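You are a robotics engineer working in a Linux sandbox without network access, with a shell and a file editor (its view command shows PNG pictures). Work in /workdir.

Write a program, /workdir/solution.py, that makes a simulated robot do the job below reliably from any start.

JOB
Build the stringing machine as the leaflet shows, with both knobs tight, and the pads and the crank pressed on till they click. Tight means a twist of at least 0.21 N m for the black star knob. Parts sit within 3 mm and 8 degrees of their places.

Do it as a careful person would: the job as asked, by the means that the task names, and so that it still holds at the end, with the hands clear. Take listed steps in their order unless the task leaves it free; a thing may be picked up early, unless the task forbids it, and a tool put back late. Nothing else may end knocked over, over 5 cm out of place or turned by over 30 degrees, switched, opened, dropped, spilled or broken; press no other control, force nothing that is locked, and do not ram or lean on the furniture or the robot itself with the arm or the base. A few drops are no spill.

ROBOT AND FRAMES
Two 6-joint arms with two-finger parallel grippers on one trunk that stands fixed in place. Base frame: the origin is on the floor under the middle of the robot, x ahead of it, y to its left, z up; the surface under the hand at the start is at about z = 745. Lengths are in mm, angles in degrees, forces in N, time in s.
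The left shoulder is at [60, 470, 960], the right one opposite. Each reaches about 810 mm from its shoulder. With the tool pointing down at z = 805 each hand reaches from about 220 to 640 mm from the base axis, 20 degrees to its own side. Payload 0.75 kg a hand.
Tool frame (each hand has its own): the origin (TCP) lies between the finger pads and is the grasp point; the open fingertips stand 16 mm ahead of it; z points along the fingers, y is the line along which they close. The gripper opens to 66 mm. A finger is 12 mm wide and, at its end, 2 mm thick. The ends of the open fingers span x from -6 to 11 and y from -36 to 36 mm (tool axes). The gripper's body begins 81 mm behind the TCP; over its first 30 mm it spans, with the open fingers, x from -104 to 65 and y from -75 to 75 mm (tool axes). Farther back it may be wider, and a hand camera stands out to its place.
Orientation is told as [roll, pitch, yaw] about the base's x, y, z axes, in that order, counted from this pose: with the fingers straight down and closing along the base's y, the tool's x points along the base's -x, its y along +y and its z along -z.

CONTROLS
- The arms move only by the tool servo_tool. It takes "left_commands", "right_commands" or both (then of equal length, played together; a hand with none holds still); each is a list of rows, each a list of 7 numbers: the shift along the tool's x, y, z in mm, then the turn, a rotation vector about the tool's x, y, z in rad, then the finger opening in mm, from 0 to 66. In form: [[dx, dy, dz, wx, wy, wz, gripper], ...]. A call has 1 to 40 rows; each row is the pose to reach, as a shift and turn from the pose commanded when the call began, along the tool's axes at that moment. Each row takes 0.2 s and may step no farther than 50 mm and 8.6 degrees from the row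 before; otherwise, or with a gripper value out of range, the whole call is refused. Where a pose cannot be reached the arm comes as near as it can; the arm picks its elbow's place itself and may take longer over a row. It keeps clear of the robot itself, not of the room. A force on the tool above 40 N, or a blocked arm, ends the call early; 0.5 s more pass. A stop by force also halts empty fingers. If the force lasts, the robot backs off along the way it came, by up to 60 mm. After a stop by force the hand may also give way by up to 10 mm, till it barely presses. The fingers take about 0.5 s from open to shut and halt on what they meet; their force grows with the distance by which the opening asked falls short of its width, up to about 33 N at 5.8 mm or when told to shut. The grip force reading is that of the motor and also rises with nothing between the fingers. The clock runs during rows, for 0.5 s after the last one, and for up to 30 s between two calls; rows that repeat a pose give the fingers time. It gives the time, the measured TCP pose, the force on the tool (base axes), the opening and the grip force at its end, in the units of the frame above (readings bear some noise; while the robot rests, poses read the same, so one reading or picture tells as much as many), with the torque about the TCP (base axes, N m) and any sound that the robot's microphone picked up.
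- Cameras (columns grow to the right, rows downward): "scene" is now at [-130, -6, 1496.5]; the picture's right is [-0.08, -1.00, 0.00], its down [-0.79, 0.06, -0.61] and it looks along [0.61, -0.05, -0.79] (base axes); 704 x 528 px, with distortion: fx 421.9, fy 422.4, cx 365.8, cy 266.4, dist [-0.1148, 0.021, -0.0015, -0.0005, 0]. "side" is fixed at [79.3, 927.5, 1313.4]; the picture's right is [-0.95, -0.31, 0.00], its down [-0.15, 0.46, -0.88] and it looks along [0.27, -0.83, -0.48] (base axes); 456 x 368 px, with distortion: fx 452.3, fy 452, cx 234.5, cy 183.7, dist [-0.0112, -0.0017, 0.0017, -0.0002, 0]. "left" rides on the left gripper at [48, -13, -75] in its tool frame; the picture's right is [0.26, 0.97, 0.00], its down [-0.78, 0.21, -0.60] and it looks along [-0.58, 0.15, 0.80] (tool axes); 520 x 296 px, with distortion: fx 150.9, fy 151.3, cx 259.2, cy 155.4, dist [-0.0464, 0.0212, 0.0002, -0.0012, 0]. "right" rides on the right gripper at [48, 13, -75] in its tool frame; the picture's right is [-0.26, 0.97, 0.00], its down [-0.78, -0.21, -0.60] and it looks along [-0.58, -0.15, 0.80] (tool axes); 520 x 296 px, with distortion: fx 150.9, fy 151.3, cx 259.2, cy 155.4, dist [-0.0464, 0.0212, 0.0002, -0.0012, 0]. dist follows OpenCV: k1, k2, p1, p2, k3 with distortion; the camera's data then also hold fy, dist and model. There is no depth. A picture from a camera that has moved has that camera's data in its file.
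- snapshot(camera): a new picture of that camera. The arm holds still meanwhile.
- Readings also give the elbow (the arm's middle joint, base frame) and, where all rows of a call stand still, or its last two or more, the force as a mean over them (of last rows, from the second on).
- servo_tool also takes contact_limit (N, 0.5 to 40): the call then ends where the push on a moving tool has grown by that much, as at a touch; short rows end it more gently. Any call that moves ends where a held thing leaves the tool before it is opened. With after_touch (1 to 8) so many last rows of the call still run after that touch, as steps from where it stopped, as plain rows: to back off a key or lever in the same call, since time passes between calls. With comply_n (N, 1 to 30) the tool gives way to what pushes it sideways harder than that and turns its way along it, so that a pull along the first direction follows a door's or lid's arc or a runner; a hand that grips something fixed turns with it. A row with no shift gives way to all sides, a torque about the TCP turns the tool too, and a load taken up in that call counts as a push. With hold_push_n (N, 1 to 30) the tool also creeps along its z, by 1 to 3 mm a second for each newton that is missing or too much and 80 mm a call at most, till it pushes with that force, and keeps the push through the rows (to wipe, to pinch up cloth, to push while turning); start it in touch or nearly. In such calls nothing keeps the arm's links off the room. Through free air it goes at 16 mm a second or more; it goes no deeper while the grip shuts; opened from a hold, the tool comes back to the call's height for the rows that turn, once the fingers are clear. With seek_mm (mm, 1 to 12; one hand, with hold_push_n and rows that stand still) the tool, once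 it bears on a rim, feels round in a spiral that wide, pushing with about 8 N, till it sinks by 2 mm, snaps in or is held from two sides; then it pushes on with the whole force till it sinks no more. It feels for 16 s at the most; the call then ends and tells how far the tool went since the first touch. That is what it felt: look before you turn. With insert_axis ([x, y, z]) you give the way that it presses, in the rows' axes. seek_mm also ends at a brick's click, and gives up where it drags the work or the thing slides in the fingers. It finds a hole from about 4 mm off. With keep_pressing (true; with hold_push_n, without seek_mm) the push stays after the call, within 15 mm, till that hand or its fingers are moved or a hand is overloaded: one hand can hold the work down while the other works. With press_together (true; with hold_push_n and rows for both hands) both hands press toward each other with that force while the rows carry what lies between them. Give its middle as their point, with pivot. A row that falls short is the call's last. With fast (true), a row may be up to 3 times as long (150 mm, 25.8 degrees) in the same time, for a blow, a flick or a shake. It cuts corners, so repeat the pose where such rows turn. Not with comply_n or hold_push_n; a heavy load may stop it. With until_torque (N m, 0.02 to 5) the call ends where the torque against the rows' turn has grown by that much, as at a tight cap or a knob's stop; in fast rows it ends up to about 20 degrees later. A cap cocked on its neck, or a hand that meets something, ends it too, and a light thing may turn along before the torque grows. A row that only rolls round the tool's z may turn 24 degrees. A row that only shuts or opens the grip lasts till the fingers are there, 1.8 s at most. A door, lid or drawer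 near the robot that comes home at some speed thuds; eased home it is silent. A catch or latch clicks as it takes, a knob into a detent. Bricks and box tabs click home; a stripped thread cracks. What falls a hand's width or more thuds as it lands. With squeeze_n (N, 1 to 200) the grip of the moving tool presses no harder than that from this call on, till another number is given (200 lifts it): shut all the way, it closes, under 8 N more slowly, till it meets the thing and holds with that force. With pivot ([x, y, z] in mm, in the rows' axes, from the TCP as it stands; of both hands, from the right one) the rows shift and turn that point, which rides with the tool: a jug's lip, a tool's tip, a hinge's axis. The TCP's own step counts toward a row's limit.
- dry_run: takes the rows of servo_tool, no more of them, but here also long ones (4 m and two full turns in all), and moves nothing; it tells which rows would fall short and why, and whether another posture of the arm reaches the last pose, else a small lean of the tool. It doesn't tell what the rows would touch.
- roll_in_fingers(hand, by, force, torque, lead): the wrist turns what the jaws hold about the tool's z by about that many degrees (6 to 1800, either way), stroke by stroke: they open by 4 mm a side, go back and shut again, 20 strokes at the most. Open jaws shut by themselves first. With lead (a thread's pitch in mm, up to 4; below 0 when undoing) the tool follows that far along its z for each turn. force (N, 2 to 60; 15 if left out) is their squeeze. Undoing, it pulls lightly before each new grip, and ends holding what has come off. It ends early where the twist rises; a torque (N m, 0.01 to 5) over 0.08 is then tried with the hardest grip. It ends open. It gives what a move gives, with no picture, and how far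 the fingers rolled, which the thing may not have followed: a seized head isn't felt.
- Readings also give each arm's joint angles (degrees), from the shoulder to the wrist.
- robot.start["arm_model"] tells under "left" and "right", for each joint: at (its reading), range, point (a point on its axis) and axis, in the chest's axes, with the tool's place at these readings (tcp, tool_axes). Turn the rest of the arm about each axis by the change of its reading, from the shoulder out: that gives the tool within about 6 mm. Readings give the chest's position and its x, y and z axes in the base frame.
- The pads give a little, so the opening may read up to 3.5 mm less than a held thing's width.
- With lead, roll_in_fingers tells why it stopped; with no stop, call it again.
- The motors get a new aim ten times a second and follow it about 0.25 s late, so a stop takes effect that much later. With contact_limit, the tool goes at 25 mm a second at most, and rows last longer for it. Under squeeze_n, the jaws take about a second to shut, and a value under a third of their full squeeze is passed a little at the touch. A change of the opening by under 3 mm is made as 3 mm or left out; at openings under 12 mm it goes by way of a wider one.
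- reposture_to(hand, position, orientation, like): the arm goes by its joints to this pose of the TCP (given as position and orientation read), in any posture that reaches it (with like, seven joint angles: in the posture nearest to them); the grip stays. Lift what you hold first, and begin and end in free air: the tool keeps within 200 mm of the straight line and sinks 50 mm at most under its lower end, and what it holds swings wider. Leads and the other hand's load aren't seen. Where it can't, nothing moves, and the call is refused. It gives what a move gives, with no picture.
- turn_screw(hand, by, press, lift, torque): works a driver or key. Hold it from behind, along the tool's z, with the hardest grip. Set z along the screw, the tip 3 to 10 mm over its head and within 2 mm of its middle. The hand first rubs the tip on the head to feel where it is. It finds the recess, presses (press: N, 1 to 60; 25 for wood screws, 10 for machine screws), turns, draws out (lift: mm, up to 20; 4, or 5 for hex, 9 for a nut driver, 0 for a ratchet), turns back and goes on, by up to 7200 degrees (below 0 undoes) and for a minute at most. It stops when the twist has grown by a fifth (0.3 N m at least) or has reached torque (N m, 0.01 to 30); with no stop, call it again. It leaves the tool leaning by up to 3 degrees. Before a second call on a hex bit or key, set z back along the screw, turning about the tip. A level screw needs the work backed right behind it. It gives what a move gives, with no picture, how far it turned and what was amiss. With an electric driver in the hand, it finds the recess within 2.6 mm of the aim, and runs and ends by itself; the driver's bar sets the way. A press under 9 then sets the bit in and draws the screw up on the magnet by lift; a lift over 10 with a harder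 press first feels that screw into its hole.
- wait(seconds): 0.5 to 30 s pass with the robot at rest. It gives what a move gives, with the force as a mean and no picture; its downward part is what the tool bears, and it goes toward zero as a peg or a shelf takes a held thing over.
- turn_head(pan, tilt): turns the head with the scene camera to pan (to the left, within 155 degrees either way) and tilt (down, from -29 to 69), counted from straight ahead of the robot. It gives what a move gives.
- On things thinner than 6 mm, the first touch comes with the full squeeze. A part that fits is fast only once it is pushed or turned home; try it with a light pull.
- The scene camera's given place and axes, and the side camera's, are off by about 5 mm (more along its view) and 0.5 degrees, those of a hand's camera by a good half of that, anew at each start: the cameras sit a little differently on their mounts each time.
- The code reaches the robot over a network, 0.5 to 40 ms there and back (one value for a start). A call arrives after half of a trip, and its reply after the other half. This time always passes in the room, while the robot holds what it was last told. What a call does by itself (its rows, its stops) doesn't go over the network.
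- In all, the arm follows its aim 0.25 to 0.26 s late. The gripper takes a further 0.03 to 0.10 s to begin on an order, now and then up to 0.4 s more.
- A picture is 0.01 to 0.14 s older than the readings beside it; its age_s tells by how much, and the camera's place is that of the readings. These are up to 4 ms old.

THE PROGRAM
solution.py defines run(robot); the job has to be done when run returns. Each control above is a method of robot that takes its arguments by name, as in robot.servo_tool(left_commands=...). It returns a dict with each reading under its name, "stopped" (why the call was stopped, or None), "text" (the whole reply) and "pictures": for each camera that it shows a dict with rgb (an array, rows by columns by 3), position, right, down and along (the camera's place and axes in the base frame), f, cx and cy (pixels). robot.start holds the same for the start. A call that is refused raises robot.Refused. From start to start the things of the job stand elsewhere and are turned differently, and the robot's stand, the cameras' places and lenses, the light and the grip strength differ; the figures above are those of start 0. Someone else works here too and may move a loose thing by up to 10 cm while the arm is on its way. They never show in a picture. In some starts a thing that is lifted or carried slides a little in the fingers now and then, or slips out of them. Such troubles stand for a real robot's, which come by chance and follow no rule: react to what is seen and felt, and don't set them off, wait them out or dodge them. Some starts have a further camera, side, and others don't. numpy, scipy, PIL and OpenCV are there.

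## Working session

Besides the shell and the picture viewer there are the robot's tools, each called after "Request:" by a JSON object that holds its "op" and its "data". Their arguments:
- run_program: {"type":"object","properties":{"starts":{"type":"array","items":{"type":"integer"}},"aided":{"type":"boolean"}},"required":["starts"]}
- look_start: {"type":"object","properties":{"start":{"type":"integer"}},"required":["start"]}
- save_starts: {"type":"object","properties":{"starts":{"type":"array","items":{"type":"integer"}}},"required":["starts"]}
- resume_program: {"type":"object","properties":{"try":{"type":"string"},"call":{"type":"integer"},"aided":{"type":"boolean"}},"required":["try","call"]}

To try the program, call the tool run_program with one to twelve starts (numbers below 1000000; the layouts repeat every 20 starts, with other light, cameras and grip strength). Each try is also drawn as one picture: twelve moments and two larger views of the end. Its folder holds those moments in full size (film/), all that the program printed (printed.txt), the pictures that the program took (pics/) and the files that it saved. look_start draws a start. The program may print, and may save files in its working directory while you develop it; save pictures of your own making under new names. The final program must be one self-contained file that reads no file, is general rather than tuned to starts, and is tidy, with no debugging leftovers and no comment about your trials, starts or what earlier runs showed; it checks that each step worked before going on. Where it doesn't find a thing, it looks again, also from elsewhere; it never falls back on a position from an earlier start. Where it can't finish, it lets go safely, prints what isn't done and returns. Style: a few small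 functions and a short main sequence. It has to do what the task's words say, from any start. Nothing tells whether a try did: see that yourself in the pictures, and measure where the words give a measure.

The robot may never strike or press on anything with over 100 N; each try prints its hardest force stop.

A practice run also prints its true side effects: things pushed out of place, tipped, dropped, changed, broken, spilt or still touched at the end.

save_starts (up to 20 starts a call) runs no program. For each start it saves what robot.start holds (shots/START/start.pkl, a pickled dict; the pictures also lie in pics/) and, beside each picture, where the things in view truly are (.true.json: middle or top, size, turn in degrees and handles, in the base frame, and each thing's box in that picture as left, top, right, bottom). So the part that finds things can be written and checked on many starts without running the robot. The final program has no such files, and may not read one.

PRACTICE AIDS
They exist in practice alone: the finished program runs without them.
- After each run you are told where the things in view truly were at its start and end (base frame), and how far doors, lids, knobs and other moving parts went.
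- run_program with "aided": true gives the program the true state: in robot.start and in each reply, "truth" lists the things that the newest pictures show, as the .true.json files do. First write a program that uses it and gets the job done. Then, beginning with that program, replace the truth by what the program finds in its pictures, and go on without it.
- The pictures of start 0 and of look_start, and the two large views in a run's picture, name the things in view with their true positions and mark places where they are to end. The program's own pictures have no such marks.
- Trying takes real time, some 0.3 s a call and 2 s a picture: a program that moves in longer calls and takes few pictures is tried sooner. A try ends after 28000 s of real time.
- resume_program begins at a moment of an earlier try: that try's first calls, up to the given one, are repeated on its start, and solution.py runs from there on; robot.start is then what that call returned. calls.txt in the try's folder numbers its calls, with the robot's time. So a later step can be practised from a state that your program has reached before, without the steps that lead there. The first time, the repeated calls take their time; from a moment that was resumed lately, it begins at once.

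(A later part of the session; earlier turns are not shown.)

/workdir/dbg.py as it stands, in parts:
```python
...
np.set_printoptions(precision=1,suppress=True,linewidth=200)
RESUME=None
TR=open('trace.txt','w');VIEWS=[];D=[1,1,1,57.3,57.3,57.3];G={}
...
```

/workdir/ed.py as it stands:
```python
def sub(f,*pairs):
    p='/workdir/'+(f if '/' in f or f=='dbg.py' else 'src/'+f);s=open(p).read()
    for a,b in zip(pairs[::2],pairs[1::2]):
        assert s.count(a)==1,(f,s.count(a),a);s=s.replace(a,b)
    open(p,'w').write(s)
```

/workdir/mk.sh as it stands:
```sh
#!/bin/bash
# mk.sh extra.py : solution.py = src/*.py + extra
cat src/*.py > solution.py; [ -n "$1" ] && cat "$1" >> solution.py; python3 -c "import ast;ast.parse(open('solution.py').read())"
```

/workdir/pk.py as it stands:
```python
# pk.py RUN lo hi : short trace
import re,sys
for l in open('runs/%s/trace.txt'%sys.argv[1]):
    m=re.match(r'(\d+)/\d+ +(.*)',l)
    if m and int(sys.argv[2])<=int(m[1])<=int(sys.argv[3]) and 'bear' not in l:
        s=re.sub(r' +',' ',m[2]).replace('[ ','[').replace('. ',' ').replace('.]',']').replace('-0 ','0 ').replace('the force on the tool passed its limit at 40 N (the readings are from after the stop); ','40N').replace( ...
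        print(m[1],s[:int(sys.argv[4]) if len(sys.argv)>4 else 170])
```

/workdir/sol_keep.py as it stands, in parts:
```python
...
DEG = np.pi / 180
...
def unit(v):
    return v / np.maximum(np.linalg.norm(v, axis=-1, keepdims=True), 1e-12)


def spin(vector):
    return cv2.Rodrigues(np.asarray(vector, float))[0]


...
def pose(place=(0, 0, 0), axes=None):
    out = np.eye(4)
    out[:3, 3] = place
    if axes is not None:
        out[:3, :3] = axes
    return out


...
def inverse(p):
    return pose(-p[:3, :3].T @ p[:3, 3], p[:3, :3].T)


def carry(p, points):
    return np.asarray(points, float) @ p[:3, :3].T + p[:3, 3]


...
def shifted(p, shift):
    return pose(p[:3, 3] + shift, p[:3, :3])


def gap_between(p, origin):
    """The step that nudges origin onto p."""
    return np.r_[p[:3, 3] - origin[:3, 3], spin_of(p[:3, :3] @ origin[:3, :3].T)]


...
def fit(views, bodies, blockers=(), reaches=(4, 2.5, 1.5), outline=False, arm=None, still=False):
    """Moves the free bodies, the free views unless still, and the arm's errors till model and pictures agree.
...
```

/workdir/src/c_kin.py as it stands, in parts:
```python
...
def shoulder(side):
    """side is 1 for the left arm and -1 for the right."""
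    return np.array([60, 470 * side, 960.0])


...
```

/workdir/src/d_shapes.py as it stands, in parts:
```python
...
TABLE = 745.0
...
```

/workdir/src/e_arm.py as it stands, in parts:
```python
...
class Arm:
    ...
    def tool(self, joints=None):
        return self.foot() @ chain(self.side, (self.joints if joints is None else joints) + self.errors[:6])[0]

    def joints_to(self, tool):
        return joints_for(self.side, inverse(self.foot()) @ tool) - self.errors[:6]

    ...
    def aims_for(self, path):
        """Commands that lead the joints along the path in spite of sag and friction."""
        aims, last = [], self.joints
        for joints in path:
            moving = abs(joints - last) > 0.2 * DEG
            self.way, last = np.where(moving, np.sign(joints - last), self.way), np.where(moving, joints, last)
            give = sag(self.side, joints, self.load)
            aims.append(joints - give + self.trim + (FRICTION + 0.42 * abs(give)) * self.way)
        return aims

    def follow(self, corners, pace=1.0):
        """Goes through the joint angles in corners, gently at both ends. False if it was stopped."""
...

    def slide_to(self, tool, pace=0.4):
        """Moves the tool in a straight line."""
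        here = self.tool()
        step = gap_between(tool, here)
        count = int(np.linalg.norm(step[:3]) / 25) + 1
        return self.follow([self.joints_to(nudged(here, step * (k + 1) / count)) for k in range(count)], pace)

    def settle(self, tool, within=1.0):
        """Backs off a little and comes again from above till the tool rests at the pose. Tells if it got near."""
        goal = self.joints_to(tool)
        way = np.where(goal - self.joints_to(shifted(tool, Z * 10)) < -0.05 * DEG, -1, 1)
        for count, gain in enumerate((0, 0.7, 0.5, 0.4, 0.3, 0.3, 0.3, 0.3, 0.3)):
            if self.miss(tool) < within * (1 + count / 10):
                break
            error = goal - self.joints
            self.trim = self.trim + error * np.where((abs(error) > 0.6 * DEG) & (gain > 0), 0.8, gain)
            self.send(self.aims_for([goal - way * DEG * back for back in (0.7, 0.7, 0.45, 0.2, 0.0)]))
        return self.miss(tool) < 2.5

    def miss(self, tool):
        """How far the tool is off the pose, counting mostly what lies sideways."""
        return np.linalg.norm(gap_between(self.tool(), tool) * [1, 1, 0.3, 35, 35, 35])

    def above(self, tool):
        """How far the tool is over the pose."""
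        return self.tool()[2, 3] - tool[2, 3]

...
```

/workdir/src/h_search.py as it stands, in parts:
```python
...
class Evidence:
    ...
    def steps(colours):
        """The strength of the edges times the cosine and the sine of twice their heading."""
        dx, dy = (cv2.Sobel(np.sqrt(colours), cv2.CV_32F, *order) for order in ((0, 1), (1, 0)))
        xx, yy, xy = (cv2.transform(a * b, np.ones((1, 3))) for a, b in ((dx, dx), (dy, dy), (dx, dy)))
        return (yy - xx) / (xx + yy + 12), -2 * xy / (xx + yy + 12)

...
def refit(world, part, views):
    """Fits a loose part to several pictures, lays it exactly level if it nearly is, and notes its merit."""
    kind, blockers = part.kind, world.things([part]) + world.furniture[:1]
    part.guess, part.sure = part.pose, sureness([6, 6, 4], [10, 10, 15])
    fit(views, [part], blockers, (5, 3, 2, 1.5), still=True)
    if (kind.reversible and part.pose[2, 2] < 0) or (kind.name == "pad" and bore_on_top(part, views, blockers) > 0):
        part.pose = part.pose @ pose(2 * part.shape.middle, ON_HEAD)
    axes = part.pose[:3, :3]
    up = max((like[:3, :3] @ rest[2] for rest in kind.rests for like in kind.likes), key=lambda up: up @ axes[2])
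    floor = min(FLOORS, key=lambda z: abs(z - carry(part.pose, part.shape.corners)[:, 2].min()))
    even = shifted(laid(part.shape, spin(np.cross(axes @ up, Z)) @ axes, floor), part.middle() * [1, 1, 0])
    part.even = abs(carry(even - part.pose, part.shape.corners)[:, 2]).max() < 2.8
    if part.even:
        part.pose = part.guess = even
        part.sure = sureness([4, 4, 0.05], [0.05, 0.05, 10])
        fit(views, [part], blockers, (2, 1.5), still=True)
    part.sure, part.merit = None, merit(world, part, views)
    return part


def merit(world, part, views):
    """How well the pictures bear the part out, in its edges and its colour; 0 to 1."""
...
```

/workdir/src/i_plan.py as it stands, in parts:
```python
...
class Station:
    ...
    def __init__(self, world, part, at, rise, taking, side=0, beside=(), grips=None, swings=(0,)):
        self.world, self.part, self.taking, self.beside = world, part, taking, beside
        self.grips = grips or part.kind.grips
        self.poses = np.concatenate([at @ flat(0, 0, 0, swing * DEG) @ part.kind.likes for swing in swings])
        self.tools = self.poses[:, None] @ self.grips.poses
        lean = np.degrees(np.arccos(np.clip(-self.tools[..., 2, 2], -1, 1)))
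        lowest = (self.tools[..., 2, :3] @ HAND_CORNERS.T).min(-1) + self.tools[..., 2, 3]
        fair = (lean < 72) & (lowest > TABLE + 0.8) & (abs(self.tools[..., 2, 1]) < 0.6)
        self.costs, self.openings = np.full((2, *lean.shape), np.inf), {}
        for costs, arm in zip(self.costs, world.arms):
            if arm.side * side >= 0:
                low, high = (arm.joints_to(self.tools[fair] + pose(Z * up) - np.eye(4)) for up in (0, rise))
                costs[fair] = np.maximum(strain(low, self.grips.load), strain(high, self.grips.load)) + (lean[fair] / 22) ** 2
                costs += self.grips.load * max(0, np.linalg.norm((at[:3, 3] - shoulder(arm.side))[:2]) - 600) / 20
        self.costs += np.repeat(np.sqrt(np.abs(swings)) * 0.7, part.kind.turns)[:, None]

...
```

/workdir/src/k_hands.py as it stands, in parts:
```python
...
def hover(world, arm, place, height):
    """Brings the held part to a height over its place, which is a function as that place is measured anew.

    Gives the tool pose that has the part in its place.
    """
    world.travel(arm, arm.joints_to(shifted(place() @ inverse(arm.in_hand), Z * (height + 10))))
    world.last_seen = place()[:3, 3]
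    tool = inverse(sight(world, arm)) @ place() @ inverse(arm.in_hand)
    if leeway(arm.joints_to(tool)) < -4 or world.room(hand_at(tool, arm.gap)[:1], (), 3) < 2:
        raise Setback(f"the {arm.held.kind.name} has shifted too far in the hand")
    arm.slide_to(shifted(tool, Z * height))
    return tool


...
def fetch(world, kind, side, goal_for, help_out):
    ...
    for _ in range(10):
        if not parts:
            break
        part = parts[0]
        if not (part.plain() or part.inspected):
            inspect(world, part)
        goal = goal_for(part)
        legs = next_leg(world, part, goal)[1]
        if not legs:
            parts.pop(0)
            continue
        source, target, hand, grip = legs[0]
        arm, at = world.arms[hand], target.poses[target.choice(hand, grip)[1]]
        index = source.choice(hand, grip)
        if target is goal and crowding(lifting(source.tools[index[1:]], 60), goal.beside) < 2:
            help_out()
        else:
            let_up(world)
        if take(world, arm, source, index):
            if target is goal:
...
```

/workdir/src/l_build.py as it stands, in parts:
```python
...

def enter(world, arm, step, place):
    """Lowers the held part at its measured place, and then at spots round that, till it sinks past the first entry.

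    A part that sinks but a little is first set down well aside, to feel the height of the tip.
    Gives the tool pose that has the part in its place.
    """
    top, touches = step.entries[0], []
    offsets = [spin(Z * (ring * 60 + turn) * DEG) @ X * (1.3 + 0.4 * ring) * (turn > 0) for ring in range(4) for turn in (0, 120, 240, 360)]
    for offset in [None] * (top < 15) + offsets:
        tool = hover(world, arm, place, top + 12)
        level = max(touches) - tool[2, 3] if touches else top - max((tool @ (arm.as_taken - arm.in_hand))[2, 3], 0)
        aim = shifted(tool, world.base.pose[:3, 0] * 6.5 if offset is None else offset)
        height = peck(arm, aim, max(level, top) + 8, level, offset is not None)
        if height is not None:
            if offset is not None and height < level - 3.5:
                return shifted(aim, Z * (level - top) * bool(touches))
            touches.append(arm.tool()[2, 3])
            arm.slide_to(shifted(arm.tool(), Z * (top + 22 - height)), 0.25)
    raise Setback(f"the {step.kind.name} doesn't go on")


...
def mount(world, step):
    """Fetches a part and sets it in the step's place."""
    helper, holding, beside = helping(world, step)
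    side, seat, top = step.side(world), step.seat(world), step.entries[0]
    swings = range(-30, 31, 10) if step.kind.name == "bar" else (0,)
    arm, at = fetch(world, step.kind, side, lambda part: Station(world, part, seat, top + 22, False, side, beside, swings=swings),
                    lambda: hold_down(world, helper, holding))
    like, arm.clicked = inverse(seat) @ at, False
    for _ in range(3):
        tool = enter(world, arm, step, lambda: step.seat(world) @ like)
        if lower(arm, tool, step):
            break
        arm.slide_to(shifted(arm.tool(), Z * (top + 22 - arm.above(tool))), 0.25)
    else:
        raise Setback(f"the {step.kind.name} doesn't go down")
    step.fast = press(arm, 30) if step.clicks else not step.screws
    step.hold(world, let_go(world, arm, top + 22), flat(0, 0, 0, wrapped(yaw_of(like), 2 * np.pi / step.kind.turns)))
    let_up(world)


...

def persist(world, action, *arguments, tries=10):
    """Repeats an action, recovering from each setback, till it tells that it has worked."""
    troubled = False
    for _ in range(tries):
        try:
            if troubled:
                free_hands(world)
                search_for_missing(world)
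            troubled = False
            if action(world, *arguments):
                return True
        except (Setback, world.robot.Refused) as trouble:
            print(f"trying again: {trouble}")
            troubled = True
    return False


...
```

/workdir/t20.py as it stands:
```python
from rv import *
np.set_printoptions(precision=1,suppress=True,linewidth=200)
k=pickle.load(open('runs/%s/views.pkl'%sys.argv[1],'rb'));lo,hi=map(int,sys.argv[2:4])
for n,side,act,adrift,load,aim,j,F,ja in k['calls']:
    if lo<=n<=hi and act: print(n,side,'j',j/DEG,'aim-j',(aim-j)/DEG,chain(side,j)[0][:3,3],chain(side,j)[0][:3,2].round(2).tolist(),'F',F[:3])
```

```bash
cd /workdir; python3 - <<'E'
from ed import sub
sub('l_build.py',
'''            touches.append(arm.tool()[2, 3])
            arm.slide_to(shifted(arm.tool(), Z * (top + 22 - height)), 0.25)
''','''            touches.append(arm.tool()[2, 3])
        lift_off(arm, top + 22 - arm.above(tool))
''',
'''        arm.slide_to(shifted(arm.tool(), Z * (top + 22 - arm.above(tool))), 0.25)
''','''        lift_off(arm, top + 22 - arm.above(tool))
''',
'''def enter(world, arm, step, place):
''','''def lift_off(arm, by):
    """Raises the held part. The stretched shoulder can't lift a heavy one, so the elbow does and the wrist swings it in."""
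    if arm.load and arm.reach(arm.tool()) > 570:
        arm.follow(arm.joints + DEG * np.array([[0, 0, -13, 0, 13, 0], [0, 0, -15, 0, 35, 0], [0, -8, -6, 0, 28, 0]]), 0.4)
    else:
        arm.slide_to(shifted(arm.tool(), Z * by), 0.25)


def enter(world, arm, step, place):
''')
sub('e_arm.py','''    def above(self, tool):
''','''    def reach(self, at):
        """How far out from the shoulder the pose is."""
        return np.linalg.norm((at[:3, 3] - shoulder(self.side))[:2])

    def above(self, tool):
''')
sub('i_plan.py','max(0, np.linalg.norm((at[:3, 3] - shoulder(arm.side))[:2]) - 600) / 20','max(0, arm.reach(at) - 600) / 20')
E
cat > x2.py <<'E'
_peck2,PECKS=peck,[]
def peck(arm,tool,*a):
    PECKS.append(1)
    return _peck2(arm,shifted(tool,[(4,2,0),(-3,3,0),(0,0,0)][min(len(PECKS)-1,2)]),*a)
_adv=advance
def build(world,steps):
    persist(world,advance,steps[1])
E
cat dbg.py x2.py > x3.py; sed -i "s/^RESUME=None/RESUME=('042_start44',CALL)/" x3.py; grep "===== bar" runs/042_start{44,61}/trace.txt
```

```text
runs/042_start44/trace.txt:99/304 ===== bar
runs/042_start61/trace.txt:98/281 ===== bar
```

```bash
cd /workdir; sed -i "s/CALL)/99)/" x3.py; ./mk.sh x3.py; grep -n "^RESUME" solution.py; cat fake.py | head -30
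```

```text
2107:RESUME=('042_start44',99)
from off import *
LAY=pickle.load(open('/workdir/layouts.pkl','rb'))
class DryArm(Arm):
    def __init__(s,name,pic):
        s.name=name;s.side=1 if name=='left' else -1;s.errors=np.zeros(18);s.gap=66;s.pic=pic;s.opening=66;s.held=s.in_hand=None;s.load=0;s.joints=parked(s.side);s.pressing=0;s.adrift=False
    def follow(s,c,pace=1): s.joints=c[-1];return True
    def may_go(s,tool): return clearance(hand_at(tool,40),[Body(PLATE,np.eye(4))],20)>11
    def look(s):
        w=View(s.pic);w.joints=s.joints;w.gap=66;s.place_view(w);return w
def dry_world(s):
    st=pickle.load(open(f'/workdir/shots/{s}/start.pkl','rb'));w=World.__new__(World);w.arms=[DryArm(n,st['pictures'][n]) for n in ('left','right')]
    w.arms[0].other,w.arms[1].other=w.arms[::-1];B,boards,T=LAY[s];w.base=Body(BASE,B);w.boards=[Body(BOARDS[k],p) for k,p in zip((1,-1),boards)]
    w.furniture=[Body(PLATE,np.eye(4)),Body(LEAFLET,B)];w.loose=[];w.built=[];w.helper=None;w.other_hand=[];w.failed_grips=[];return w,T
```

Request:
{"op": "resume_program", "data": {"try": "042_start44", "call": 99, "aided": true}}

```text
start 44: the program ran to its end; ended at 689 s after 167 calls; force stops 15, the hardest at 40 N; side effects: none; picture: runs/044_start44/film.png
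truly, at the start (base frame, mm): white bearing ring middle [370.0, 141.0, 757.0], turned -6.0 degrees; turntable bar middle [442.0, -166.0, 786.0], turned 75.0 degrees; yellow lock pin middle [500.0, 289.0, 775.0], turned 88.0 degrees; black tower middle [569.0, 318.0, 776.0], turned 107.0 degrees; support fork middle [656.0, 195.0, 765.0], turned 178.0 degrees; black tower middle [523.0, -568.0, 776.0], turned 86.0 degrees; support fork middle [683.0, -527.0, 765.0], turned -120.0 degrees; toothed wheel middle [427.0, -423.0, 759.0], turned 86.0 degrees; green string drum middle [522.0, -428.0, 771.0], turned 86.0 degrees; black star knob middle [458.0, 220.0, 765.0], turned 0.0 degrees; red side pad middle [383.0, 302.0, 764.0], turned 16.0 degrees; red side pad middle [415.0, 220.0, 764.0], turned 57.0 degrees; black star knob middle [484.0, -507.0, 765.0], turned 27.0 degrees; red side pad middle [387.0, -513.0, 764.0], turned -89.0 degrees; red side pad middle [391.0, -473.0, 764.0], turned -14.0 degrees; winding crank middle [440.0, -590.0, 762.0], turned 101.0 degrees
truly, at the end (base frame, mm): white bearing ring middle [586.0, -75.0, 785.0], turned -68.0 degrees; turntable bar middle [586.0, -75.0, 832.0], turned 60.0 degrees; yellow lock pin middle [500.0, 289.0, 775.0], turned 88.0 degrees; black tower middle [569.0, 318.0, 776.0], turned 107.0 degrees; support fork middle [656.0, 195.0, 765.0], turned 178.0 degrees; black tower middle [523.0, -568.0, 776.0], turned 86.0 degrees; support fork middle [683.0, -527.0, 765.0], turned -120.0 degrees; toothed wheel middle [427.0, -423.0, 759.0], turned 86.0 degrees; green string drum middle [522.0, -428.0, 771.0], turned 86.0 degrees; black star knob middle [458.0, 220.0, 765.0], turned 0.0 degrees; red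 side pad middle [383.0, 302.0, 764.0], turned 16.0 degrees; red side pad middle [415.0, 220.0, 764.0], turned 57.0 degrees; black star knob middle [484.0, -507.0, 765.0], turned 27.0 degrees; red side pad middle [387.0, -513.0, 764.0], turned -89.0 degrees; red side pad middle [391.0, -473.0, 764.0], turned -14.0 degrees; winding crank middle [440.0, -590.0, 762.0], turned 101.0 degrees
123 trying again: the right arm was stopped on its way
125 trying again: the right arm was stopped on its way
127 trying again: the right arm was stopped on its way
129 trying again: the right arm was stopped on its way
205 trying again: the right arm was stopped on its way
207 trying again: the right arm was stopped on its way
209 trying again: the right arm was stopped on its way
211 trying again: the right arm was stopped on its way
266 not done: bar, pin, tower, tower, fork, fork, knob, knob, pad, pad, pad, pad, wheel, drum, crank
calls 266 robot 689 s real 197 s MB 132
```

```bash
cd /workdir; python3 pk.py 044_start44 99 270 130 | grep -v "every row" | head -60; python3 t20.py 044_start44 112 135 | cut -c1-170
```

```text
99 ===== bar
107 take bar right True merit 0.71 lean 29 open 66 gap 47.9 [450 -167.9 785.9]
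120 settle failed [-1.7 -1.5 -3.9 -0.1 0.6 -0.1]
120 peck [-0.1 0.3 0 ]/0 T[1.3 -2.4 -0.6] y60 t1 bar 0.0 lean 29 set [-1.7 -1.5] end [-1.7 -1.5] lv 24 None
121 > stop 24 (right hand): 40N
123 > stop 12 (right hand): 40N
123 PRINT trying again: the right arm was stopped on its way
125 > stop 3 (right hand): 40N
125 PRINT trying again: the right arm was stopped on its way
127 > stop 3 (right hand): 40N
127 PRINT trying again: the right arm was stopped on its way
129 > stop 4 (right hand): 40N
129 PRINT trying again: the right arm was stopped on its way
138 put [-0.2 0.1 0.2]/1 T[-0.3 0 -0.6] y75 t1 bar 0.0 [450 -167.9 744.9] [0 0 1]
144 inspect bar 0.76 True [451.3 -165.8 786 ] [0 0 1] T[-0.8 -1.2 0 ] y75 t0
150 take bar right True merit 0.69 lean 30 open 66 gap 47.9 [450.7 -166.1 785.9]
163 settle failed [-1.3 3.5 4.2 0.3 0 0.3]
163 peck [-0.1 0.2 -0.4]/0 T[1 -3 -0.7] y60 t0 bar 0.0 lean 29 set [-1.3 3.5] end [-1.3 3.5] lv 24 None
164 > stop 23 (right hand): 40N
176 peck [-0.1 0.1 -0.4]/0 T[1.1 -2.3 -0.1] y60 t0 bar 0.0 lean 29 set [-0.3 0 ] end [0.4 1.3] lv 24 1.0
177 > stop 23 (right hand): 40N
190 settle failed [-0.4 -2.3 -5.5 -0.2 0.2 -0.4]
190 peck [-0.1 0.2 -0.5]/0 T[1 -2.7 -0.7] y60 t1 bar 0.0 lean 29 set [-0.4 -2.3] end [-0.4 -2.3] lv 25 None
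191 > stop 23 (right hand): 40N
202 peck [-0.1 0.2 -0.4]/0 T[0.5 -2.2 -0.5] y60 t0 bar 0.0 lean 29 set [-0.5 0.9] end [0.2 1.7] lv 24 -0.4
203 > stop 23 (right hand): 40N
205 > stop 11 (right hand): 40N
205 PRINT trying again: the right arm was stopped on its way
207 > stop 4 (right hand): 40N
207 PRINT trying again: the right arm was stopped on its way
209 > stop 4 (right hand): 40N
209 PRINT trying again: the right arm was stopped on its way
211 > stop 5 (right hand): 40N
211 PRINT trying again: the right arm was stopped on its way
219 put [0.1 0.7 -0.2]/3 T[-0.2 -1 -0.5] y75 t3 bar 0.0 [450.7 -166.1 744.9] [0 0 1]
225 inspect bar 0.76 True [451.3 -164.4 786 ] [0 0 1] T[0.1 -1.7 0 ] y76 t0
231 take bar right True merit 0.68 lean 29 open 66 gap 47.9 [451.4 -165.2 785.9]
243 > stop 3 (right hand): 40N
244 settle failed [-1.8 0 -6.5 0.1 0.7 -0.1]
244 peck [0 0.4 -0.2]/0 T[1 -2.8 -0.8] y60 t1 bar 0.0 lean 29 set [-1.8 0 ] end [-1.8 0 ] lv 24 None
245 > stop 23 (right hand): 40N
256 peck [0.1 0.5 -0.3]/0 T[1 -2.5 -0.6] y60 t1 bar 0.0 lean 29 set [-0.1 -0.2] end [0 -0.9] lv 24 -8.6
257 lower True [0.2 -0.5 3.8 0.1 -0.3 0.1] F[2.3 1.9 -2 ]
264 gauge bar 1.0 [-0.8 -0.6 0 0 0 -29.7] m 0.71 T[1.8 -3 0.3] y60 t0
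266 PRINT not done: bar, pin, tower, tower, fork, fork, knob, knob, pad, pad, pad, pad, wheel, drum, crank
112 -1 j [ 31.5  51.9  53.8  22.   47.6 -40. ] aim-j [ 0.1 -1.6 -0.7  0.8 -0.3 -0.4] [589.2 -80.7 849. ] [0.25, 0.48, -0.84] F [ 1.3  0.1 -1.8]
113 -1 j [ 31.2  51.8  54.2  22.2  47.7 -40.2] aim-j [ 0.2 -1.5 -1.3  0.5 -0.  -0.3] [589.2 -84.  847. ] [0.25, 0.48, -0.84] F [ 5.8  3.  -2.8]
114 -1 j [ 31.   51.8  53.7  22.3  48.3 -40.5] aim-j [ 0.4 -1.6 -1.3  0.2 -0.3  0. ] [591.  -85.2 849.6] [0.25, 0.48, -0.84] F [ 4.5  2.6 -2.6]
115 -1 j [ 31.3  51.8  53.2  21.9  48.2 -40. ] aim-j [ 0.3 -1.5 -0.9  0.5 -0.3 -0.4] [591.5 -82.4 853.2] [0.25, 0.48, -0.84] F [ 2.9  1.3 -2.4]
116 -1 j [ 31.3  51.8  53.2  21.7  48.4 -39.9] aim-j [ 0.2 -1.5 -0.8  0.6 -0.5 -0.5] [590.6 -82.1 852.8] [0.25, 0.48, -0.84] F [ 4.1  2.3 -1.8]
117 -1 j [ 31.2  51.7  53.4  22.1  48.  -40.5] aim-j [ 0.3 -1.4 -0.9  0.3 -0.2  0.1] [591.5 -82.6 852.5] [0.25, 0.48, -0.84] F [-0.4 -0.8 -3.3]
118 -1 j [ 31.5  51.9  53.9  21.7  47.8 -40. ] aim-j [ 0.1 -1.6 -1.3  0.6  0.1 -0.4] [588.9 -82.2 847.2] [0.25, 0.47, -0.85] F [ 2.   1.1 -3.1]
119 -1 j [ 31.4  51.8  53.5  21.8  48.3 -40.1] aim-j [ 0.1 -1.5 -1.1  0.6 -0.3 -0.3] [589.3 -82.1 850.4] [0.25, 0.48, -0.84] F [-0.6  0.  -2.7]
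120 -1 j [ 31.2  51.9  54.   22.1  48.2 -40.2] aim-j [ 0.2 -1.6 -1.6  0.3 -0.2 -0.3] [588.7 -84.5 846.5] [0.24, 0.47, -0.85] F [ 0.1 -0.8 -4. ]
121 -1 j [ 31.2  51.9  39.7  21.8  82.4 -40.3] aim-j [ 0.  -2.5 -1.2  0.5 -0.1  0. ] [530.1 -99.1 904.8] [-0.1, 0.37, -0.92] F [ 2.2  1.4 -3.4]
123 -1 j [ 31.3  51.4  52.7  21.8  55.7 -39.8] aim-j [ 0.  -2.6 -1.2  0.4 -0.3  0. ] [570.5 -87.8 851.6] [0.15, 0.45, -0.88] F [-6.9 -4.4 -4.5]
125 -1 j [ 31.3  51.1  53.1  21.9  57.8 -39.8] aim-j [ 0.  -2.5 -1.2  0.4 -0.2  0. ] [562.5 -90.4 850.2] [0.11, 0.44, -0.89] F [-9.3 -5.2 -2.2]
127 -1 j [ 31.3  50.7  53.5  22.   58.8 -40.1] aim-j [ 0.  -2.5 -1.2  0.5 -0.2  0. ] [558.7 -92.  851.6] [0.1, 0.43, -0.9] F [1.3 0.5 1.4]
129 -1 j [ 31.4  50.5  53.7  22.2  61.5 -40.2] aim-j [ 0.  -2.5 -1.2  0.5 -0.2  0. ] [548.2 -93.7 850.2] [0.05, 0.42, -0.91] F [-2.9 -1.  -2.2]
131 -1 j [ 28.   29.3 107.   50.8  29.7 -88.2] aim-j [-0.1 -2.9 -0.3  0.4 -0.4 -0. ] [ 448.9 -176.7  806.7] [0.15, 0.51, -0.84] F [ 10.8   5.8 -13.3]
132 -1 j [ 28.   29.1 107.4  50.9  29.4 -88.4] aim-j [-0.1 -2.9 -0.2  0.6 -0.5 -0.3] [ 447.7 -177.7  806.2] [0.15, 0.51, -0.85] F [ 11.1   6.5 -14.1]
134 -1 j [ 28.3  30.4 107.8  52.5  28.2 -90.2] aim-j [ 0.3 -0.7 -0.8 -0.1 -0.1  0.2] [ 445.1 -177.6  795. ] [0.15, 0.51, -0.85] F [ 2.6  0.6 -1.4]
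135 -1 j [ 28.3  31.2 107.7  53.5  27.8 -91.2] aim-j [ 0.4 -0.7 -0.6  0.1 -0.2 -0. ] [ 446.  -177.5  789.8] [0.15, 0.51, -0.85] F [ 1.5  0.2 -0.6]
```

```bash
cd /workdir; python3 - <<'E'
from ed import sub
sub('l_build.py',
'''            touches.append(arm.tool()[2, 3])
        lift_off(arm, top + 22 - arm.above(tool))
''','''            touches.append(arm.tool()[2, 3])
            arm.slide_to(shifted(arm.tool(), Z * (top + 22 - height)), 0.25)
''',
'''        lift_off(arm, top + 22 - arm.above(tool))
''','''        arm.slide_to(shifted(arm.tool(), Z * (top + 22 - arm.above(tool))), 0.25)
''',
'''def lift_off(arm, by):
    """Raises the held part. The stretched shoulder can't lift a heavy one, so the elbow does and the wrist swings it in."""
    if arm.load and arm.reach(arm.tool()) > 570:
        arm.follow(arm.joints + DEG * np.array([[0, 0, -13, 0, 13, 0], [0, 0, -15, 0, 35, 0], [0, -8, -6, 0, 28, 0]]), 0.4)
    else:
        arm.slide_to(shifted(arm.tool(), Z * by), 0.25)


''','','tries=10):','tries=14):')
sub('e_arm.py','''    def slide_to(self, tool, pace=0.4):
        """Moves the tool in a straight line."""
        here = self.tool()
        step = gap_between(tool, here)
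''','''    def overtaxed(self, tool):
        """Whether the shoulder is too weak to lift the load from this pose."""
        return self.load > 0 and self.reach(tool) > 585

    def sparing(self, tool):
        """The pose, tipped inward about the held part as far as it takes for an overtaxed shoulder not to rise."""
        if self.overtaxed(tool) and self.overtaxed(self.tool()):
            pivot = pose((tool @ self.in_hand)[:3, 3])
            axis = unit(np.cross(Z, pivot[:3, 3] - shoulder(self.side)))
            tools = np.array([pivot @ pose(axes=spin(axis * tip * DEG)) @ inverse(pivot) @ tool for tip in np.arange(0, 9, 0.1)])
            return tools[abs(self.joints_to(tools)[:, 1] - self.joints[1]).argmin()]
        return tool

    def slide_to(self, tool, pace=0.4):
        """Moves the tool in a straight line."""
        here = self.tool()
        step = gap_between(self.sparing(tool), here)
''',
'''        goal = self.joints_to(tool)
        way = np.where(goal - self.joints_to(shifted(tool, Z * 10)) < -0.05 * DEG, -1, 1)
        for count, gain in enumerate((0, 0.7, 0.5, 0.4, 0.3, 0.3, 0.3, 0.3, 0.3)):
            if self.miss(tool) < within * (1 + count / 10):
                break
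            error = goal - self.joints
''','''        way = np.where(self.joints_to(tool) - self.joints_to(shifted(tool, Z * 10)) < -0.05 * DEG, -1, 1)
        way[1] *= not self.overtaxed(tool)
        for count, gain in enumerate((0, 0.7, 0.5, 0.4, 0.3, 0.3, 0.3, 0.3, 0.3)):
            if self.miss(tool) < within * (1 + count / 10):
                break
            goal = self.joints_to(self.sparing(tool))
            error = goal - self.joints
''','gap_between(self.tool(), tool) * [1, 1, 0.3, 35, 35, 35])','gap_between(self.tool(), self.sparing(tool)) * [1, 1, 0.3, 35, 35, 35])')
sub('k_hands.py','arm.joints_to(shifted(place() @ inverse(arm.in_hand), Z * (height + 10))))','arm.joints_to(arm.sparing(shifted(place() @ inverse(arm.in_hand), Z * (height + 10)))))')
E
./mk.sh x3.py
```

```text
(no output)
```

Request:
{"op": "resume_program", "data": {"try": "042_start44", "call": 99, "aided": true}}

```text
start 44: the program ran to its end; ended at 413 s after 44 calls; force stops 0; side effects: none; picture: runs/045_start44/film.png
truly, at the start (base frame, mm): white bearing ring middle [370.0, 141.0, 757.0], turned -6.0 degrees; turntable bar middle [442.0, -166.0, 786.0], turned 75.0 degrees; yellow lock pin middle [500.0, 289.0, 775.0], turned 88.0 degrees; black tower middle [569.0, 318.0, 776.0], turned 107.0 degrees; support fork middle [656.0, 195.0, 765.0], turned 178.0 degrees; black tower middle [523.0, -568.0, 776.0], turned 86.0 degrees; support fork middle [683.0, -527.0, 765.0], turned -120.0 degrees; toothed wheel middle [427.0, -423.0, 759.0], turned 86.0 degrees; green string drum middle [522.0, -428.0, 771.0], turned 86.0 degrees; black star knob middle [458.0, 220.0, 765.0], turned 0.0 degrees; red side pad middle [383.0, 302.0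, 764.0], turned 16.0 degrees; red side pad middle [415.0, 220.0, 764.0], turned 57.0 degrees; black star knob middle [484.0, -507.0, 765.0], turned 27.0 degrees; red side pad middle [387.0, -513.0, 764.0], turned -89.0 degrees; red side pad middle [391.0, -473.0, 764.0], turned -14.0 degrees; winding crank middle [440.0, -590.0, 762.0], turned 101.0 degrees
truly, at the end (base frame, mm): white bearing ring middle [586.0, -75.0, 785.0], turned -67.0 degrees; turntable bar middle [586.0, -75.0, 832.0], turned 60.0 degrees; yellow lock pin middle [500.0, 289.0, 775.0], turned 88.0 degrees; black tower middle [569.0, 318.0, 776.0], turned 107.0 degrees; support fork middle [656.0, 195.0, 765.0], turned 178.0 degrees; black tower middle [523.0, -568.0, 776.0], turned 86.0 degrees; support fork middle [683.0, -527.0, 765.0], turned -120.0 degrees; toothed wheel middle [427.0, -423.0, 759.0], turned 86.0 degrees; green string drum middle [522.0, -428.0, 771.0], turned 86.0 degrees; black star knob middle [458.0, 220.0, 765.0], turned 0.0 degrees; red side pad middle [383.0, 302.0, 764.0], turned 16.0 degrees; red side pad middle [415.0, 220.0, 764.0], turned 57.0 degrees; black star knob middle [484.0, -507.0, 765.0], turned 27.0 degrees; red side pad middle [387.0, -513.0, 764.0], turned -89.0 degrees; red side pad middle [391.0, -473.0, 764.0], turned -14.0 degrees; winding crank middle [440.0, -590.0, 762.0], turned 101.0 degrees
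143 not done: bar, pin, tower, tower, fork, fork, knob, knob, pad, pad, pad, pad, wheel, drum, crank
calls 143 robot 413 s real 58 s MB 132
```

```bash
cd /workdir; python3 pk.py 045_start44 99 270 130 | grep -v "every row" | head -60; python3 t20.py 045_start44 108 140 | cut -c1-170
```

```text
99 ===== bar
106 take bar right True merit 0.71 lean 29 open 66 gap 47.9 [449.8 -167.7 785.9]
113 peck [0.2 1 0.2]/0 T[1.5 -1.1 -0.9] y60 t0 bar 0.0 lean 29 set [0.1 -0.1] end [2.3 2.7] lv 24 3.2
123 peck [0.2 1 0.1]/0 T[1.5 -1.2 -0.9] y60 t3 bar 0.0 lean 29 set [0.7 0.9] end [4.6 5.2] lv 27 -0.1
133 peck [0.3 1.1 0 ]/0 T[1.4 -1.2 -0.7] y60 t5 bar 0.0 lean 29 set [0.8 0.7] end [1.4 2.2] lv 27 -5.3
134 lower True [0.8 1.6 -0.7 -1.2 1.9 0.3] F[7.3 3.8 -2.8]
141 gauge bar 0.9 [-0.9 -0.5 0 0 0 -29.6] m 0.70 T[1.7 -3.1 0.3] y60 t0
143 PRINT not done: bar, pin, tower, tower, fork, fork, knob, knob, pad, pad, pad, pad, wheel, drum, crank
108 -1 j [ 31.2  50.   54.2  22.3  48.7 -40.5] aim-j [ 0.3 -1.6 -1.7  0.3 -0.4  0.4] [589.2 -83.1 866.3] [0.25, 0.49, -0.84] F [-17.9 -13.5  -5.4]
110 -1 j [ 31.4  50.9  55.3  21.8  47.9 -40.2] aim-j [ 0.3 -2.  -0.4  0.3 -1.1  0.2] [584.9 -84.6 849.3] [0.24, 0.47, -0.85] F [-8.3 -5.6 -3.6]
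111 -1 j [ 31.6  52.   53.8  21.9  47.7 -39.9] aim-j [ 0.1 -1.7 -0.9  0.6 -0.3 -0.5] [588.3 -80.3 847.3] [0.25, 0.48, -0.84] F [ 4.4  2.4 -2.2]
112 -1 j [ 31.4  52.3  52.4  21.2  49.1 -39.8] aim-j [ 0.1 -1.8 -0.6  0.9 -0.6 -0.5] [590.5 -82.2 850.1] [0.24, 0.47, -0.85] F [-2.4 -2.  -2.9]
113 -1 j [ 31.4  52.7  52.9  22.2  47.1 -40.6] aim-j [ 0.1 -1.1 -0.   0.6 -0.8 -0.6] [593.  -79.8 846.3] [0.26, 0.48, -0.84] F [ 1.6 -0.5  3. ]
114 -1 j [ 31.3  52.8  47.7  20.6  53.5 -38.4] aim-j [ 0.2 -1.7 -1.5  0.1 -0.5  0.4] [594.1 -78.6 869.7] [0.24, 0.48, -0.85] F [-21.3 -13.3  -6.6]
115 -1 j [ 31.3  53.   46.6  19.8  56.8 -37.2] aim-j [ 0.2 -1.7 -1.4  0.1 -0.5  0.4] [588.4 -82.  869.6] [0.2, 0.45, -0.87] F [-18.6 -13.   -6.4]
117 -1 j [ 31.4  53.2  49.1  20.2  54.3 -37.8] aim-j [ 0.2 -1.8 -0.8  0.5 -0.6 -0.3] [586.3 -83.3 854. ] [0.2, 0.45, -0.87] F [ 6.2  3.8 -3.7]
118 -1 j [ 31.9  53.3  48.8  19.6  54.6 -36.9] aim-j [ 0.2 -1.5 -1.   0.6 -0.3 -0.3] [583.4 -79.3 854.6] [0.2, 0.45, -0.87] F [ 6.2  2.9 -2.9]
119 -1 j [ 32.   53.3  49.7  19.9  53.9 -37.3] aim-j [ 0.3 -1.6 -1.8  0.3  0.2  0.2] [582.  -79.8 849.6] [0.2, 0.45, -0.87] F [ 3.3  1.7 -3.7]
120 -1 j [ 32.1  53.5  47.9  19.1  54.8 -36.3] aim-j [ 0.1 -1.7 -0.7  0.9 -0.5 -0.6] [584.8 -77.1 857.3] [0.21, 0.45, -0.87] F [ 4.   2.1 -2.2]
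121 -1 j [ 32.   53.6  48.3  19.5  54.9 -36.6] aim-j [ 0.2 -1.7 -1.3  0.6 -0.1 -0.4] [583.  -78.3 852.9] [0.2, 0.45, -0.87] F [-0.1 -0.1 -4.5]
122 -1 j [ 32.   53.6  50.2  20.7  51.3 -38.2] aim-j [ 0.2 -1.6 -0.3  0.4 -0.5 -0.2] [585.9 -75.9 846.4] [0.22, 0.46, -0.86] F [ 7.8  3.7 -0.4]
123 -1 j [ 32.1  53.5  50.8  21.   49.9 -38.4] aim-j [ 0.1 -1.4 -0.1  0.4 -0.2 -0.4] [587.5 -74.7 846.2] [0.23, 0.47, -0.85] F [14.6  7.4  2.5]
124 -1 j [ 32.1  53.4  46.   19.7  55.4 -36.5] aim-j [ 0.2 -1.5 -2.1  0.1  0.   0.4] [589.2 -73.1 870.6] [0.22, 0.47, -0.86] F [-18.8 -13.6  -7.5]
125 -1 j [ 31.1  53.6  46.1  19.5  57.9 -36.5] aim-j [-0.2 -1.7 -1.3  0.1 -0.1  0.3] [587.7 -85.1 864.4] [0.19, 0.44, -0.88] F [ 7.2  5.1 -4.6]
127 -1 j [ 31.5  53.6  47.6  19.8  55.3 -37.4] aim-j [ 0.1 -1.6 -0.9  0.7 -0.2 -0.3] [587.4 -81.2 857.8] [0.2, 0.45, -0.87] F [ 4.3  1.8 -2.6]
128 -1 j [ 31.4  53.9  47.8  19.8  55.7 -37.5] aim-j [ 0.2 -1.8 -1.3  0.7 -0.2 -0.1] [585.8 -83.6 852.2] [0.19, 0.44, -0.88] F [-0.9 -0.5 -5.1]
129 -1 j [ 31.5  53.9  46.3  19.5  56.8 -36.5] aim-j [ 0.1 -1.5 -0.7  0.7 -0.3 -0.6] [587.5 -81.5 860.8] [0.19, 0.45, -0.87] F [ 2.4  1.2 -2. ]
130 -1 j [ 31.3  54.2  48.1  19.8  55.9 -37.3] aim-j [ 0.2 -1.7 -1.7  0.5  0.1 -0.3] [584.4 -85.3 847.6] [0.18, 0.44, -0.88] F [ 2.   0.5 -6. ]
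131 -1 j [ 31.4  54.1  46.3  19.4  57.1 -37. ] aim-j [ 0.2 -1.5 -1.3  0.7 -0.2 -0.3] [587.1 -83.  858.4] [0.19, 0.44, -0.88] F [ 4.9  2.6 -3.6]
132 -1 j [ 31.4  54.1  47.   19.4  56.6 -36.7] aim-j [ 0.1 -1.6 -1.1  0.8 -0.5 -0.6] [585.7 -83.7 853.8] [0.19, 0.44, -0.88] F [-3.1 -2.9 -4.1]
133 -1 j [ 31.4  54.3  49.5  20.5  52.9 -38.4] aim-j [ 0.1 -1.8 -0.5  0.6 -0.7 -0.4] [586.7 -82.5 840.9] [0.2, 0.45, -0.87] F [-2.1 -1.6 -2.9]
134 -1 j [ 31.4  54.7  53.1  22.1  47.9 -40.7] aim-j [ 0.2 -1.9 -0.5  0.4 -0.8 -0.2] [586.7 -83.6 821.5] [0.22, 0.46, -0.86] F [ 7.3  3.8 -2.8]
135 -1 j [ 31.4  54.8  52.9  22.5  47.2 -40.7] aim-j [ 0.2 -2.  -0.3 -0.  -0.1 -0.1] [588.9 -81.7 822.9] [0.23, 0.47, -0.85] F [14.   9.3 -1.3]
136 -1 j [ 31.4  51.5  49.3  20.6  53.5 -38.1] aim-j [ 0.1 -2.6 -0.6  0.2 -0.2 -0.1] [590.3 -80.7 873.6] [0.23, 0.47, -0.85] F [ 0.5  0.1 -7. ]
137 -1 j [ 47.4  29.8  72.9 -25.4  53.  -78.1] aim-j [ 0.3 -2.2 -0.3  0.  -0.  -0.8] [502.2 -89.8 957.7] [0.54, 0.08, -0.84] F [10.9 10.6 -0.4]
139 -1 j [20.  32.9 66.7 38.7 66.3 73. ] aim-j [-0.4 -0.6 -0.9  0.5 -0.1  0.5] [ 551.8 -169.9  975.3] [0.07, 0.63, -0.77] F [-6.5 -1.8 -0.2]
140 -1 j [ 13.7  39.1  65.6  53.3  65.1 106.7] aim-j [-0.2 -0.4 -1.1  0.3  0.2  0.6] [ 589.  -192.   953.2] [0.09, 0.77, -0.63] F [-3.5 -0.5  2.7]
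```

```bash
cd /workdir; python3 - <<'E'
from ed import sub
sub('e_arm.py','''        aims, last = [], self.joints
''','''        aims, last = [], self.joints
        self.way[1] *= not self.overtaxed(self.tool())
''')
E
sed -i 's/\[(4,2,0),(-3,3,0),(0,0,0)\]\[min(len(PECKS)-1,2)\]/[(4,2,0),(-3,3,0),(0,-4,0),(-3,0,0),(0,0,0)][min(len(PECKS)-1,4)]/' x3.py; ./mk.sh x3.py
```

```text
(no output)
```

Request:
{"op": "resume_program", "data": {"try": "042_start44", "call": 99, "aided": true}}

```text
start 44: the program ran to its end; ended at 411 s after 34 calls; force stops 0; side effects: none; picture: runs/046_start44/film.png
truly, at the start (base frame, mm): white bearing ring middle [370.0, 141.0, 757.0], turned -6.0 degrees; turntable bar middle [442.0, -166.0, 786.0], turned 75.0 degrees; yellow lock pin middle [500.0, 289.0, 775.0], turned 88.0 degrees; black tower middle [569.0, 318.0, 776.0], turned 107.0 degrees; support fork middle [656.0, 195.0, 765.0], turned 178.0 degrees; black tower middle [523.0, -568.0, 776.0], turned 86.0 degrees; support fork middle [683.0, -527.0, 765.0], turned -120.0 degrees; toothed wheel middle [427.0, -423.0, 759.0], turned 86.0 degrees; green string drum middle [522.0, -428.0, 771.0], turned 86.0 degrees; black star knob middle [458.0, 220.0, 765.0], turned 0.0 degrees; red side pad middle [383.0, 302.0, 764.0], turned 16.0 degrees; red side pad middle [415.0, 220.0, 764.0], turned 57.0 degrees; black star knob middle [484.0, -507.0, 765.0], turned 27.0 degrees; red side pad middle [387.0, -513.0, 764.0], turned -89.0 degrees; red side pad middle [391.0, -473.0, 764.0], turned -14.0 degrees; winding crank middle [440.0, -590.0, 762.0], turned 101.0 degrees
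truly, at the end (base frame, mm): white bearing ring middle [586.0, -75.0, 785.0], turned -68.0 degrees; turntable bar middle [446.0, -163.0, 786.0], turned 75.0 degrees; yellow lock pin middle [500.0, 289.0, 775.0], turned 88.0 degrees; black tower middle [569.0, 318.0, 776.0], turned 107.0 degrees; support fork middle [656.0, 195.0, 765.0], turned 178.0 degrees; black tower middle [523.0, -568.0, 776.0], turned 86.0 degrees; support fork middle [683.0, -527.0, 765.0], turned -120.0 degrees; toothed wheel middle [427.0, -423.0, 759.0], turned 86.0 degrees; green string drum middle [522.0, -428.0, 771.0], turned 86.0 degrees; black star knob middle [458.0, 220.0, 765.0], turned 0.0 degrees; red side pad middle [383.0, 302.0, 764.0], turned 16.0 degrees; red side pad middle [415.0, 220.0, 764.0], turned 57.0 degrees; black star knob middle [484.0, -507.0, 765.0], turned 27.0 degrees; red side pad middle [387.0, -513.0, 764.0], turned -89.0 degrees; red side pad middle [391.0, -473.0, 764.0], turned -14.0 degrees; winding crank middle [440.0, -590.0, 762.0], turned 101.0 degrees
106 trying again: the bar slipped out of the right hand
131 trying again: no bar could be taken
131 trying again: no bar could be taken
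131 trying again: no bar could be taken
131 trying again: no bar could be taken
131 trying again: no bar could be taken
131 trying again: no bar could be taken
131 trying again: no bar could be taken
131 trying again: no bar could be taken
131 trying again: no bar could be taken
131 trying again: no bar could be taken
131 trying again: no bar could be taken
131 trying again: no bar could be taken
131 trying again: no bar could be taken
133 not done: bar, pin, tower, tower, fork, fork, knob, knob, pad, pad, pad, pad, wheel, drum, crank
calls 133 robot 411 s real 41 s MB 197
```

```bash
cd /workdir; python3 pk.py 046_start44 99 270 130 | grep -v "every row" | head -40; python3 t20.py 046_start44 108 160 | cut -c1-100 | awk 'NR%2'
```

```text
99 ===== bar
106 > stop 9 (right hand): the held thing left the tool; 
106 PRINT trying again: the bar slipped out of the right hand
125 found 6 views [('bar', 454, -165, 785, 0.74)] missing []
131 inspect bar 0.72 False [454.6 -164.6 784.3] [0 0 1] T[-0.1 -1.4 1.7] y75 t0
131 PRINT trying again: no bar could be taken
131 PRINT trying again: no bar could be taken
131 PRINT trying again: no bar could be taken
131 PRINT trying again: no bar could be taken
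131 PRINT trying again: no bar could be taken
131 PRINT trying again: no bar could be taken
131 PRINT trying again: no bar could be taken
131 PRINT trying again: no bar could be taken
131 PRINT trying again: no bar could be taken
131 PRINT trying again: no bar could be taken
131 PRINT trying again: no bar could be taken
131 PRINT trying again: no bar could be taken
131 PRINT trying again: no bar could be taken
133 PRINT not done: bar, pin, tower, tower, fork, fork, knob, knob, pad, pad, pad, pad, wheel, drum, crank
108 -1 j [-28.6 -12.2 113.3   8.5  74.1 -14.7] aim-j [-0.4 -1.  -0.  -0.2  0.1  0.3] [ 342.8 -591.8 
111 1 j [27.8 37.9 53.5 15.9 79.  67.2] aim-j [ 0.1  0.  -2.3  0.1  0.6  0.3] [534.8 159.  962.5] [0
114 1 j [ 54.2  35.   72.6  -0.2  41.4 148.3] aim-j [ 0.4 -2.1 -0.1 -0.2 -0.3  0.7] [417.4 -24.6 909
118 1 j [-11.5  -0.6  98.3  -0.3  72.4  46.7] aim-j [-0.3 -1.1 -0.4  0.1  0.2 -0.6] [ 440.5  548.5 1
120 -1 j [25.7 28.7 76.   4.8 89.4 -3.5] aim-j [ 0.3 -0.5 -1.2 -0.2  0.5 -0.3] [ 447.7 -265.   925.5
124 -1 j [22.7 38.8 58.1  4.5 97.3 -3.6] aim-j [ 0.4 -0.7 -0.8 -0.1  0.  -0.2] [ 500.3 -269.3  926.8
128 -1 j [ 59.7  40.4  64.  -28.3  90.1 -26.5] aim-j [ 0.2 -0.3 -1.  -0.3  0.3 -0.4] [387.4 -97.9 90
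132 -1 j [-26.4 -15.1 117.4 -11.7  72.8  -0.1] aim-j [-0.4 -0.2 -0.9  0.   0.1  0.3] [ 303.3 -633.9 
```

```bash
cd /workdir; python3 - <<'E'
from ed import sub
sub('h_search.py','''    part.even = abs(carry(even - part.pose, part.shape.corners)[:, 2]).max() < 2.8
''','''    part.even = abs(carry(even - part.pose, part.shape.corners)[:, 2]).max() < 2.6 + part.shape.radius / 80
''','''        fit(views, [part], blockers, (2, 1.5), still=True)
    part.sure, part.merit = None, merit(world, part, views)
''','''        fit(views, [part], blockers, (2, 1.5), still=True)
    part.sure, part.merit = None, merit(world, part, views)
    part.pose = shifted(part.pose, Z * max(0, TABLE - carry(part.pose, part.shape.corners)[:, 2].min()))
''')
sub('k_hands.py','''        if not legs:
            parts.pop(0)
''','''        if not legs:
            part.inspected, part.merit = False, 0.0
            parts.pop(0)
''')
E
./mk.sh x3.py; grep -h "slipped" runs/0{2,3,4}*/trace.txt | grep PRINT | sed 's/.*the \(.*\) slipped.*/\1/' | sort | uniq -c; for f in $(grep -l "slipped" runs/0{3,4}*/trace.txt); do echo $f; grep -B2 -A3 "PRINT.*slipped" $f | grep -v "every row" | cut -c1-140 | head -7; done 2>/dev/null | head -90
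```

```text
      3 bar
      2 crank
      1 fork
      1 ring
      2 tower
runs/036_start53/trace.txt
526/1438    > stop 5 (right hand): the held thing left the tool; 
527/1440   bear left 18.0 F[ 3.7 -4.4 22.1]
527/1440 PRINT trying again: the tower slipped out of the right hand
543/1473 found 5 views [('tower', 364, -439, 777, 0.87)] missing []
550/1496   bear left 18.0 F[-4.4  7.  23.7]
552/1501 take tower right False merit 0.02 lean 0 open 58 gap 58.0 [ 364.1 -439.   776.5]
runs/036_start55/trace.txt
1174/2921 inspect crank 0.58 False [ 425.  -386.2  766.4] [ 0.9 -0.3  0.1] T[ 3.9  2.8 -2.4] y70 t90
1182/2940    > stop 7 (right hand): the held thing left the tool; 
1182/2940 PRINT trying again: the crank slipped out of the right hand
1193/2957 found 5 views [('crank', 424, -387, 765, 0.61)] missing []
1199/2975 inspect crank 0.60 False [ 423.6 -386.7  766. ] [ 0.9 -0.4 -0. ] T[ 4.2  3.3 -2. ] y63 t90
1208/2995 take crank right True merit 0.55 lean 42 open 34 gap 16.5 [ 423.5 -386.4  767.2]
runs/036_start58/trace.txt
75/232 take ring left True merit 0.72 lean 19 open 66 gap 51.1 [446.3 256.1 760. ]
76/234    > stop 6 (left hand): the held thing left the tool; 
76/234 PRINT trying again: the ring slipped out of the left hand
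89/254 found 6 views [('ring', 442, 262, 760, 0.84)] missing []
95/271 take ring left True merit 0.72 lean 19 open 66 gap 51.3 [442.7 262.7 760. ]
103/290   peck moved [ 0.3  0.5 -0.3]/0 T[-3.5 -7.8  0. ] y28 t0 bar 0.0 lean 19 set [ 0.5 -0.3] end [0.3 0.3] lv 36 -10.9
runs/039_start47/trace.txt
1335/2718 inspect crank 0.58 True [ 491.2 -313.5  774. ] [0. 0. 1.] T[-0.9 -0.9 -0. ] y177 t0
1341/2734    > stop 8 (right hand): the held thing left the tool; 
1341/2734 PRINT trying again: the crank slipped out of the right hand
1354/2749 found 6 views [('crank', 496, -313, 774, 0.67)] missing []
1363/2772 take crank right True merit 0.64 lean 10 open 40 gap 21.6 [ 497.4 -312.2  774. ]
1370/2795   feel moved [ 0.4 -0.6 -0.4]/1 T[ 0.2 -2.1 -2.1] y-90 t5 bar -0.3 lean 9 set [-0.4 -0.2] end [-0.7  0.9] lv 10 1.0
runs/039_start48/trace.txt
105/277 take bar left True merit 0.58 lean 20 open 66 gap 48.0 [277.5  -8.1 786. ]
106/279    > stop 3 (left hand): the held thing left the tool; 
106/279 PRINT trying again: the bar slipped out of the left hand
118/308 found 4 views [('bar', 283, -11, 786, 0.75)] missing []
runs/039_start57/trace.txt
96/279 ===== bar
105/302    > stop 10 (left hand): the held thing left the tool; 
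105/302 PRINT trying again: the bar slipped out of the left hand
117/332 found 4 views [('bar', 321, -85, 786, 0.73)] missing []
123/353 take bar right True merit 0.74 lean 30 open 66 gap 47.9 [320.6 -86.2 786. ]
136/384   peck moved [-0.4  0.6  0.1]/0 T[-7.1 -1.4 -0.8] y-120 t0 bar 0.0 lean 29 set [0.2 0.3] end [0.5 1.2] lv 24 -7.3
runs/042_start48/trace.txt
282/709    > stop 1 (right hand): the held thing left the tool; 
282/709   bear left 18.0 F[-4.2  2.9 -0.2]
282/709 PRINT trying again: the fork slipped out of the right hand
299/743 found 6 views [('fork', 530, -297, 766, 0.68)] missing []
305/762 inspect fork 0.63 True [ 530.4 -296.5  765. ] [-0. -0.  1.] T[-4.1 -0.1 -0. ] y93 t0
312/787   bear left 18.0 F[ 1.7  0.  28.3]
runs/042_start58/trace.txt
261/709    > stop 9 (right hand): the held thing left the tool; 
262/711   bear left 18.0 F[-3.1  3.2 18.1]
262/711 PRINT trying again: the tower slipped out of the right hand
277/739 found 5 views [('tower', 432, -475, 777, 0.82)] missing []
283/762   bear left 18.0 F[-8.4  7.7 24. ]
289/773 take tower right True merit 0.81 lean 9 open 58 gap 39.4 [ 432.2 -474.4  776.5]
runs/046_start44/trace.txt
99/0 ===== bar
106/324    > stop 9 (right hand): the held thing left the tool; 
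106/324 PRINT trying again: the bar slipped out of the right hand
125/381 found 6 views [('bar', 454, -165, 785, 0.74)] missing []
131/400 inspect bar 0.72 False [ 454.6 -164.6  784.3] [-0. -0.  1.] T[-0.1 -1.4  1.7] y75 t0
131/400 PRINT trying again: no bar could be taken
```

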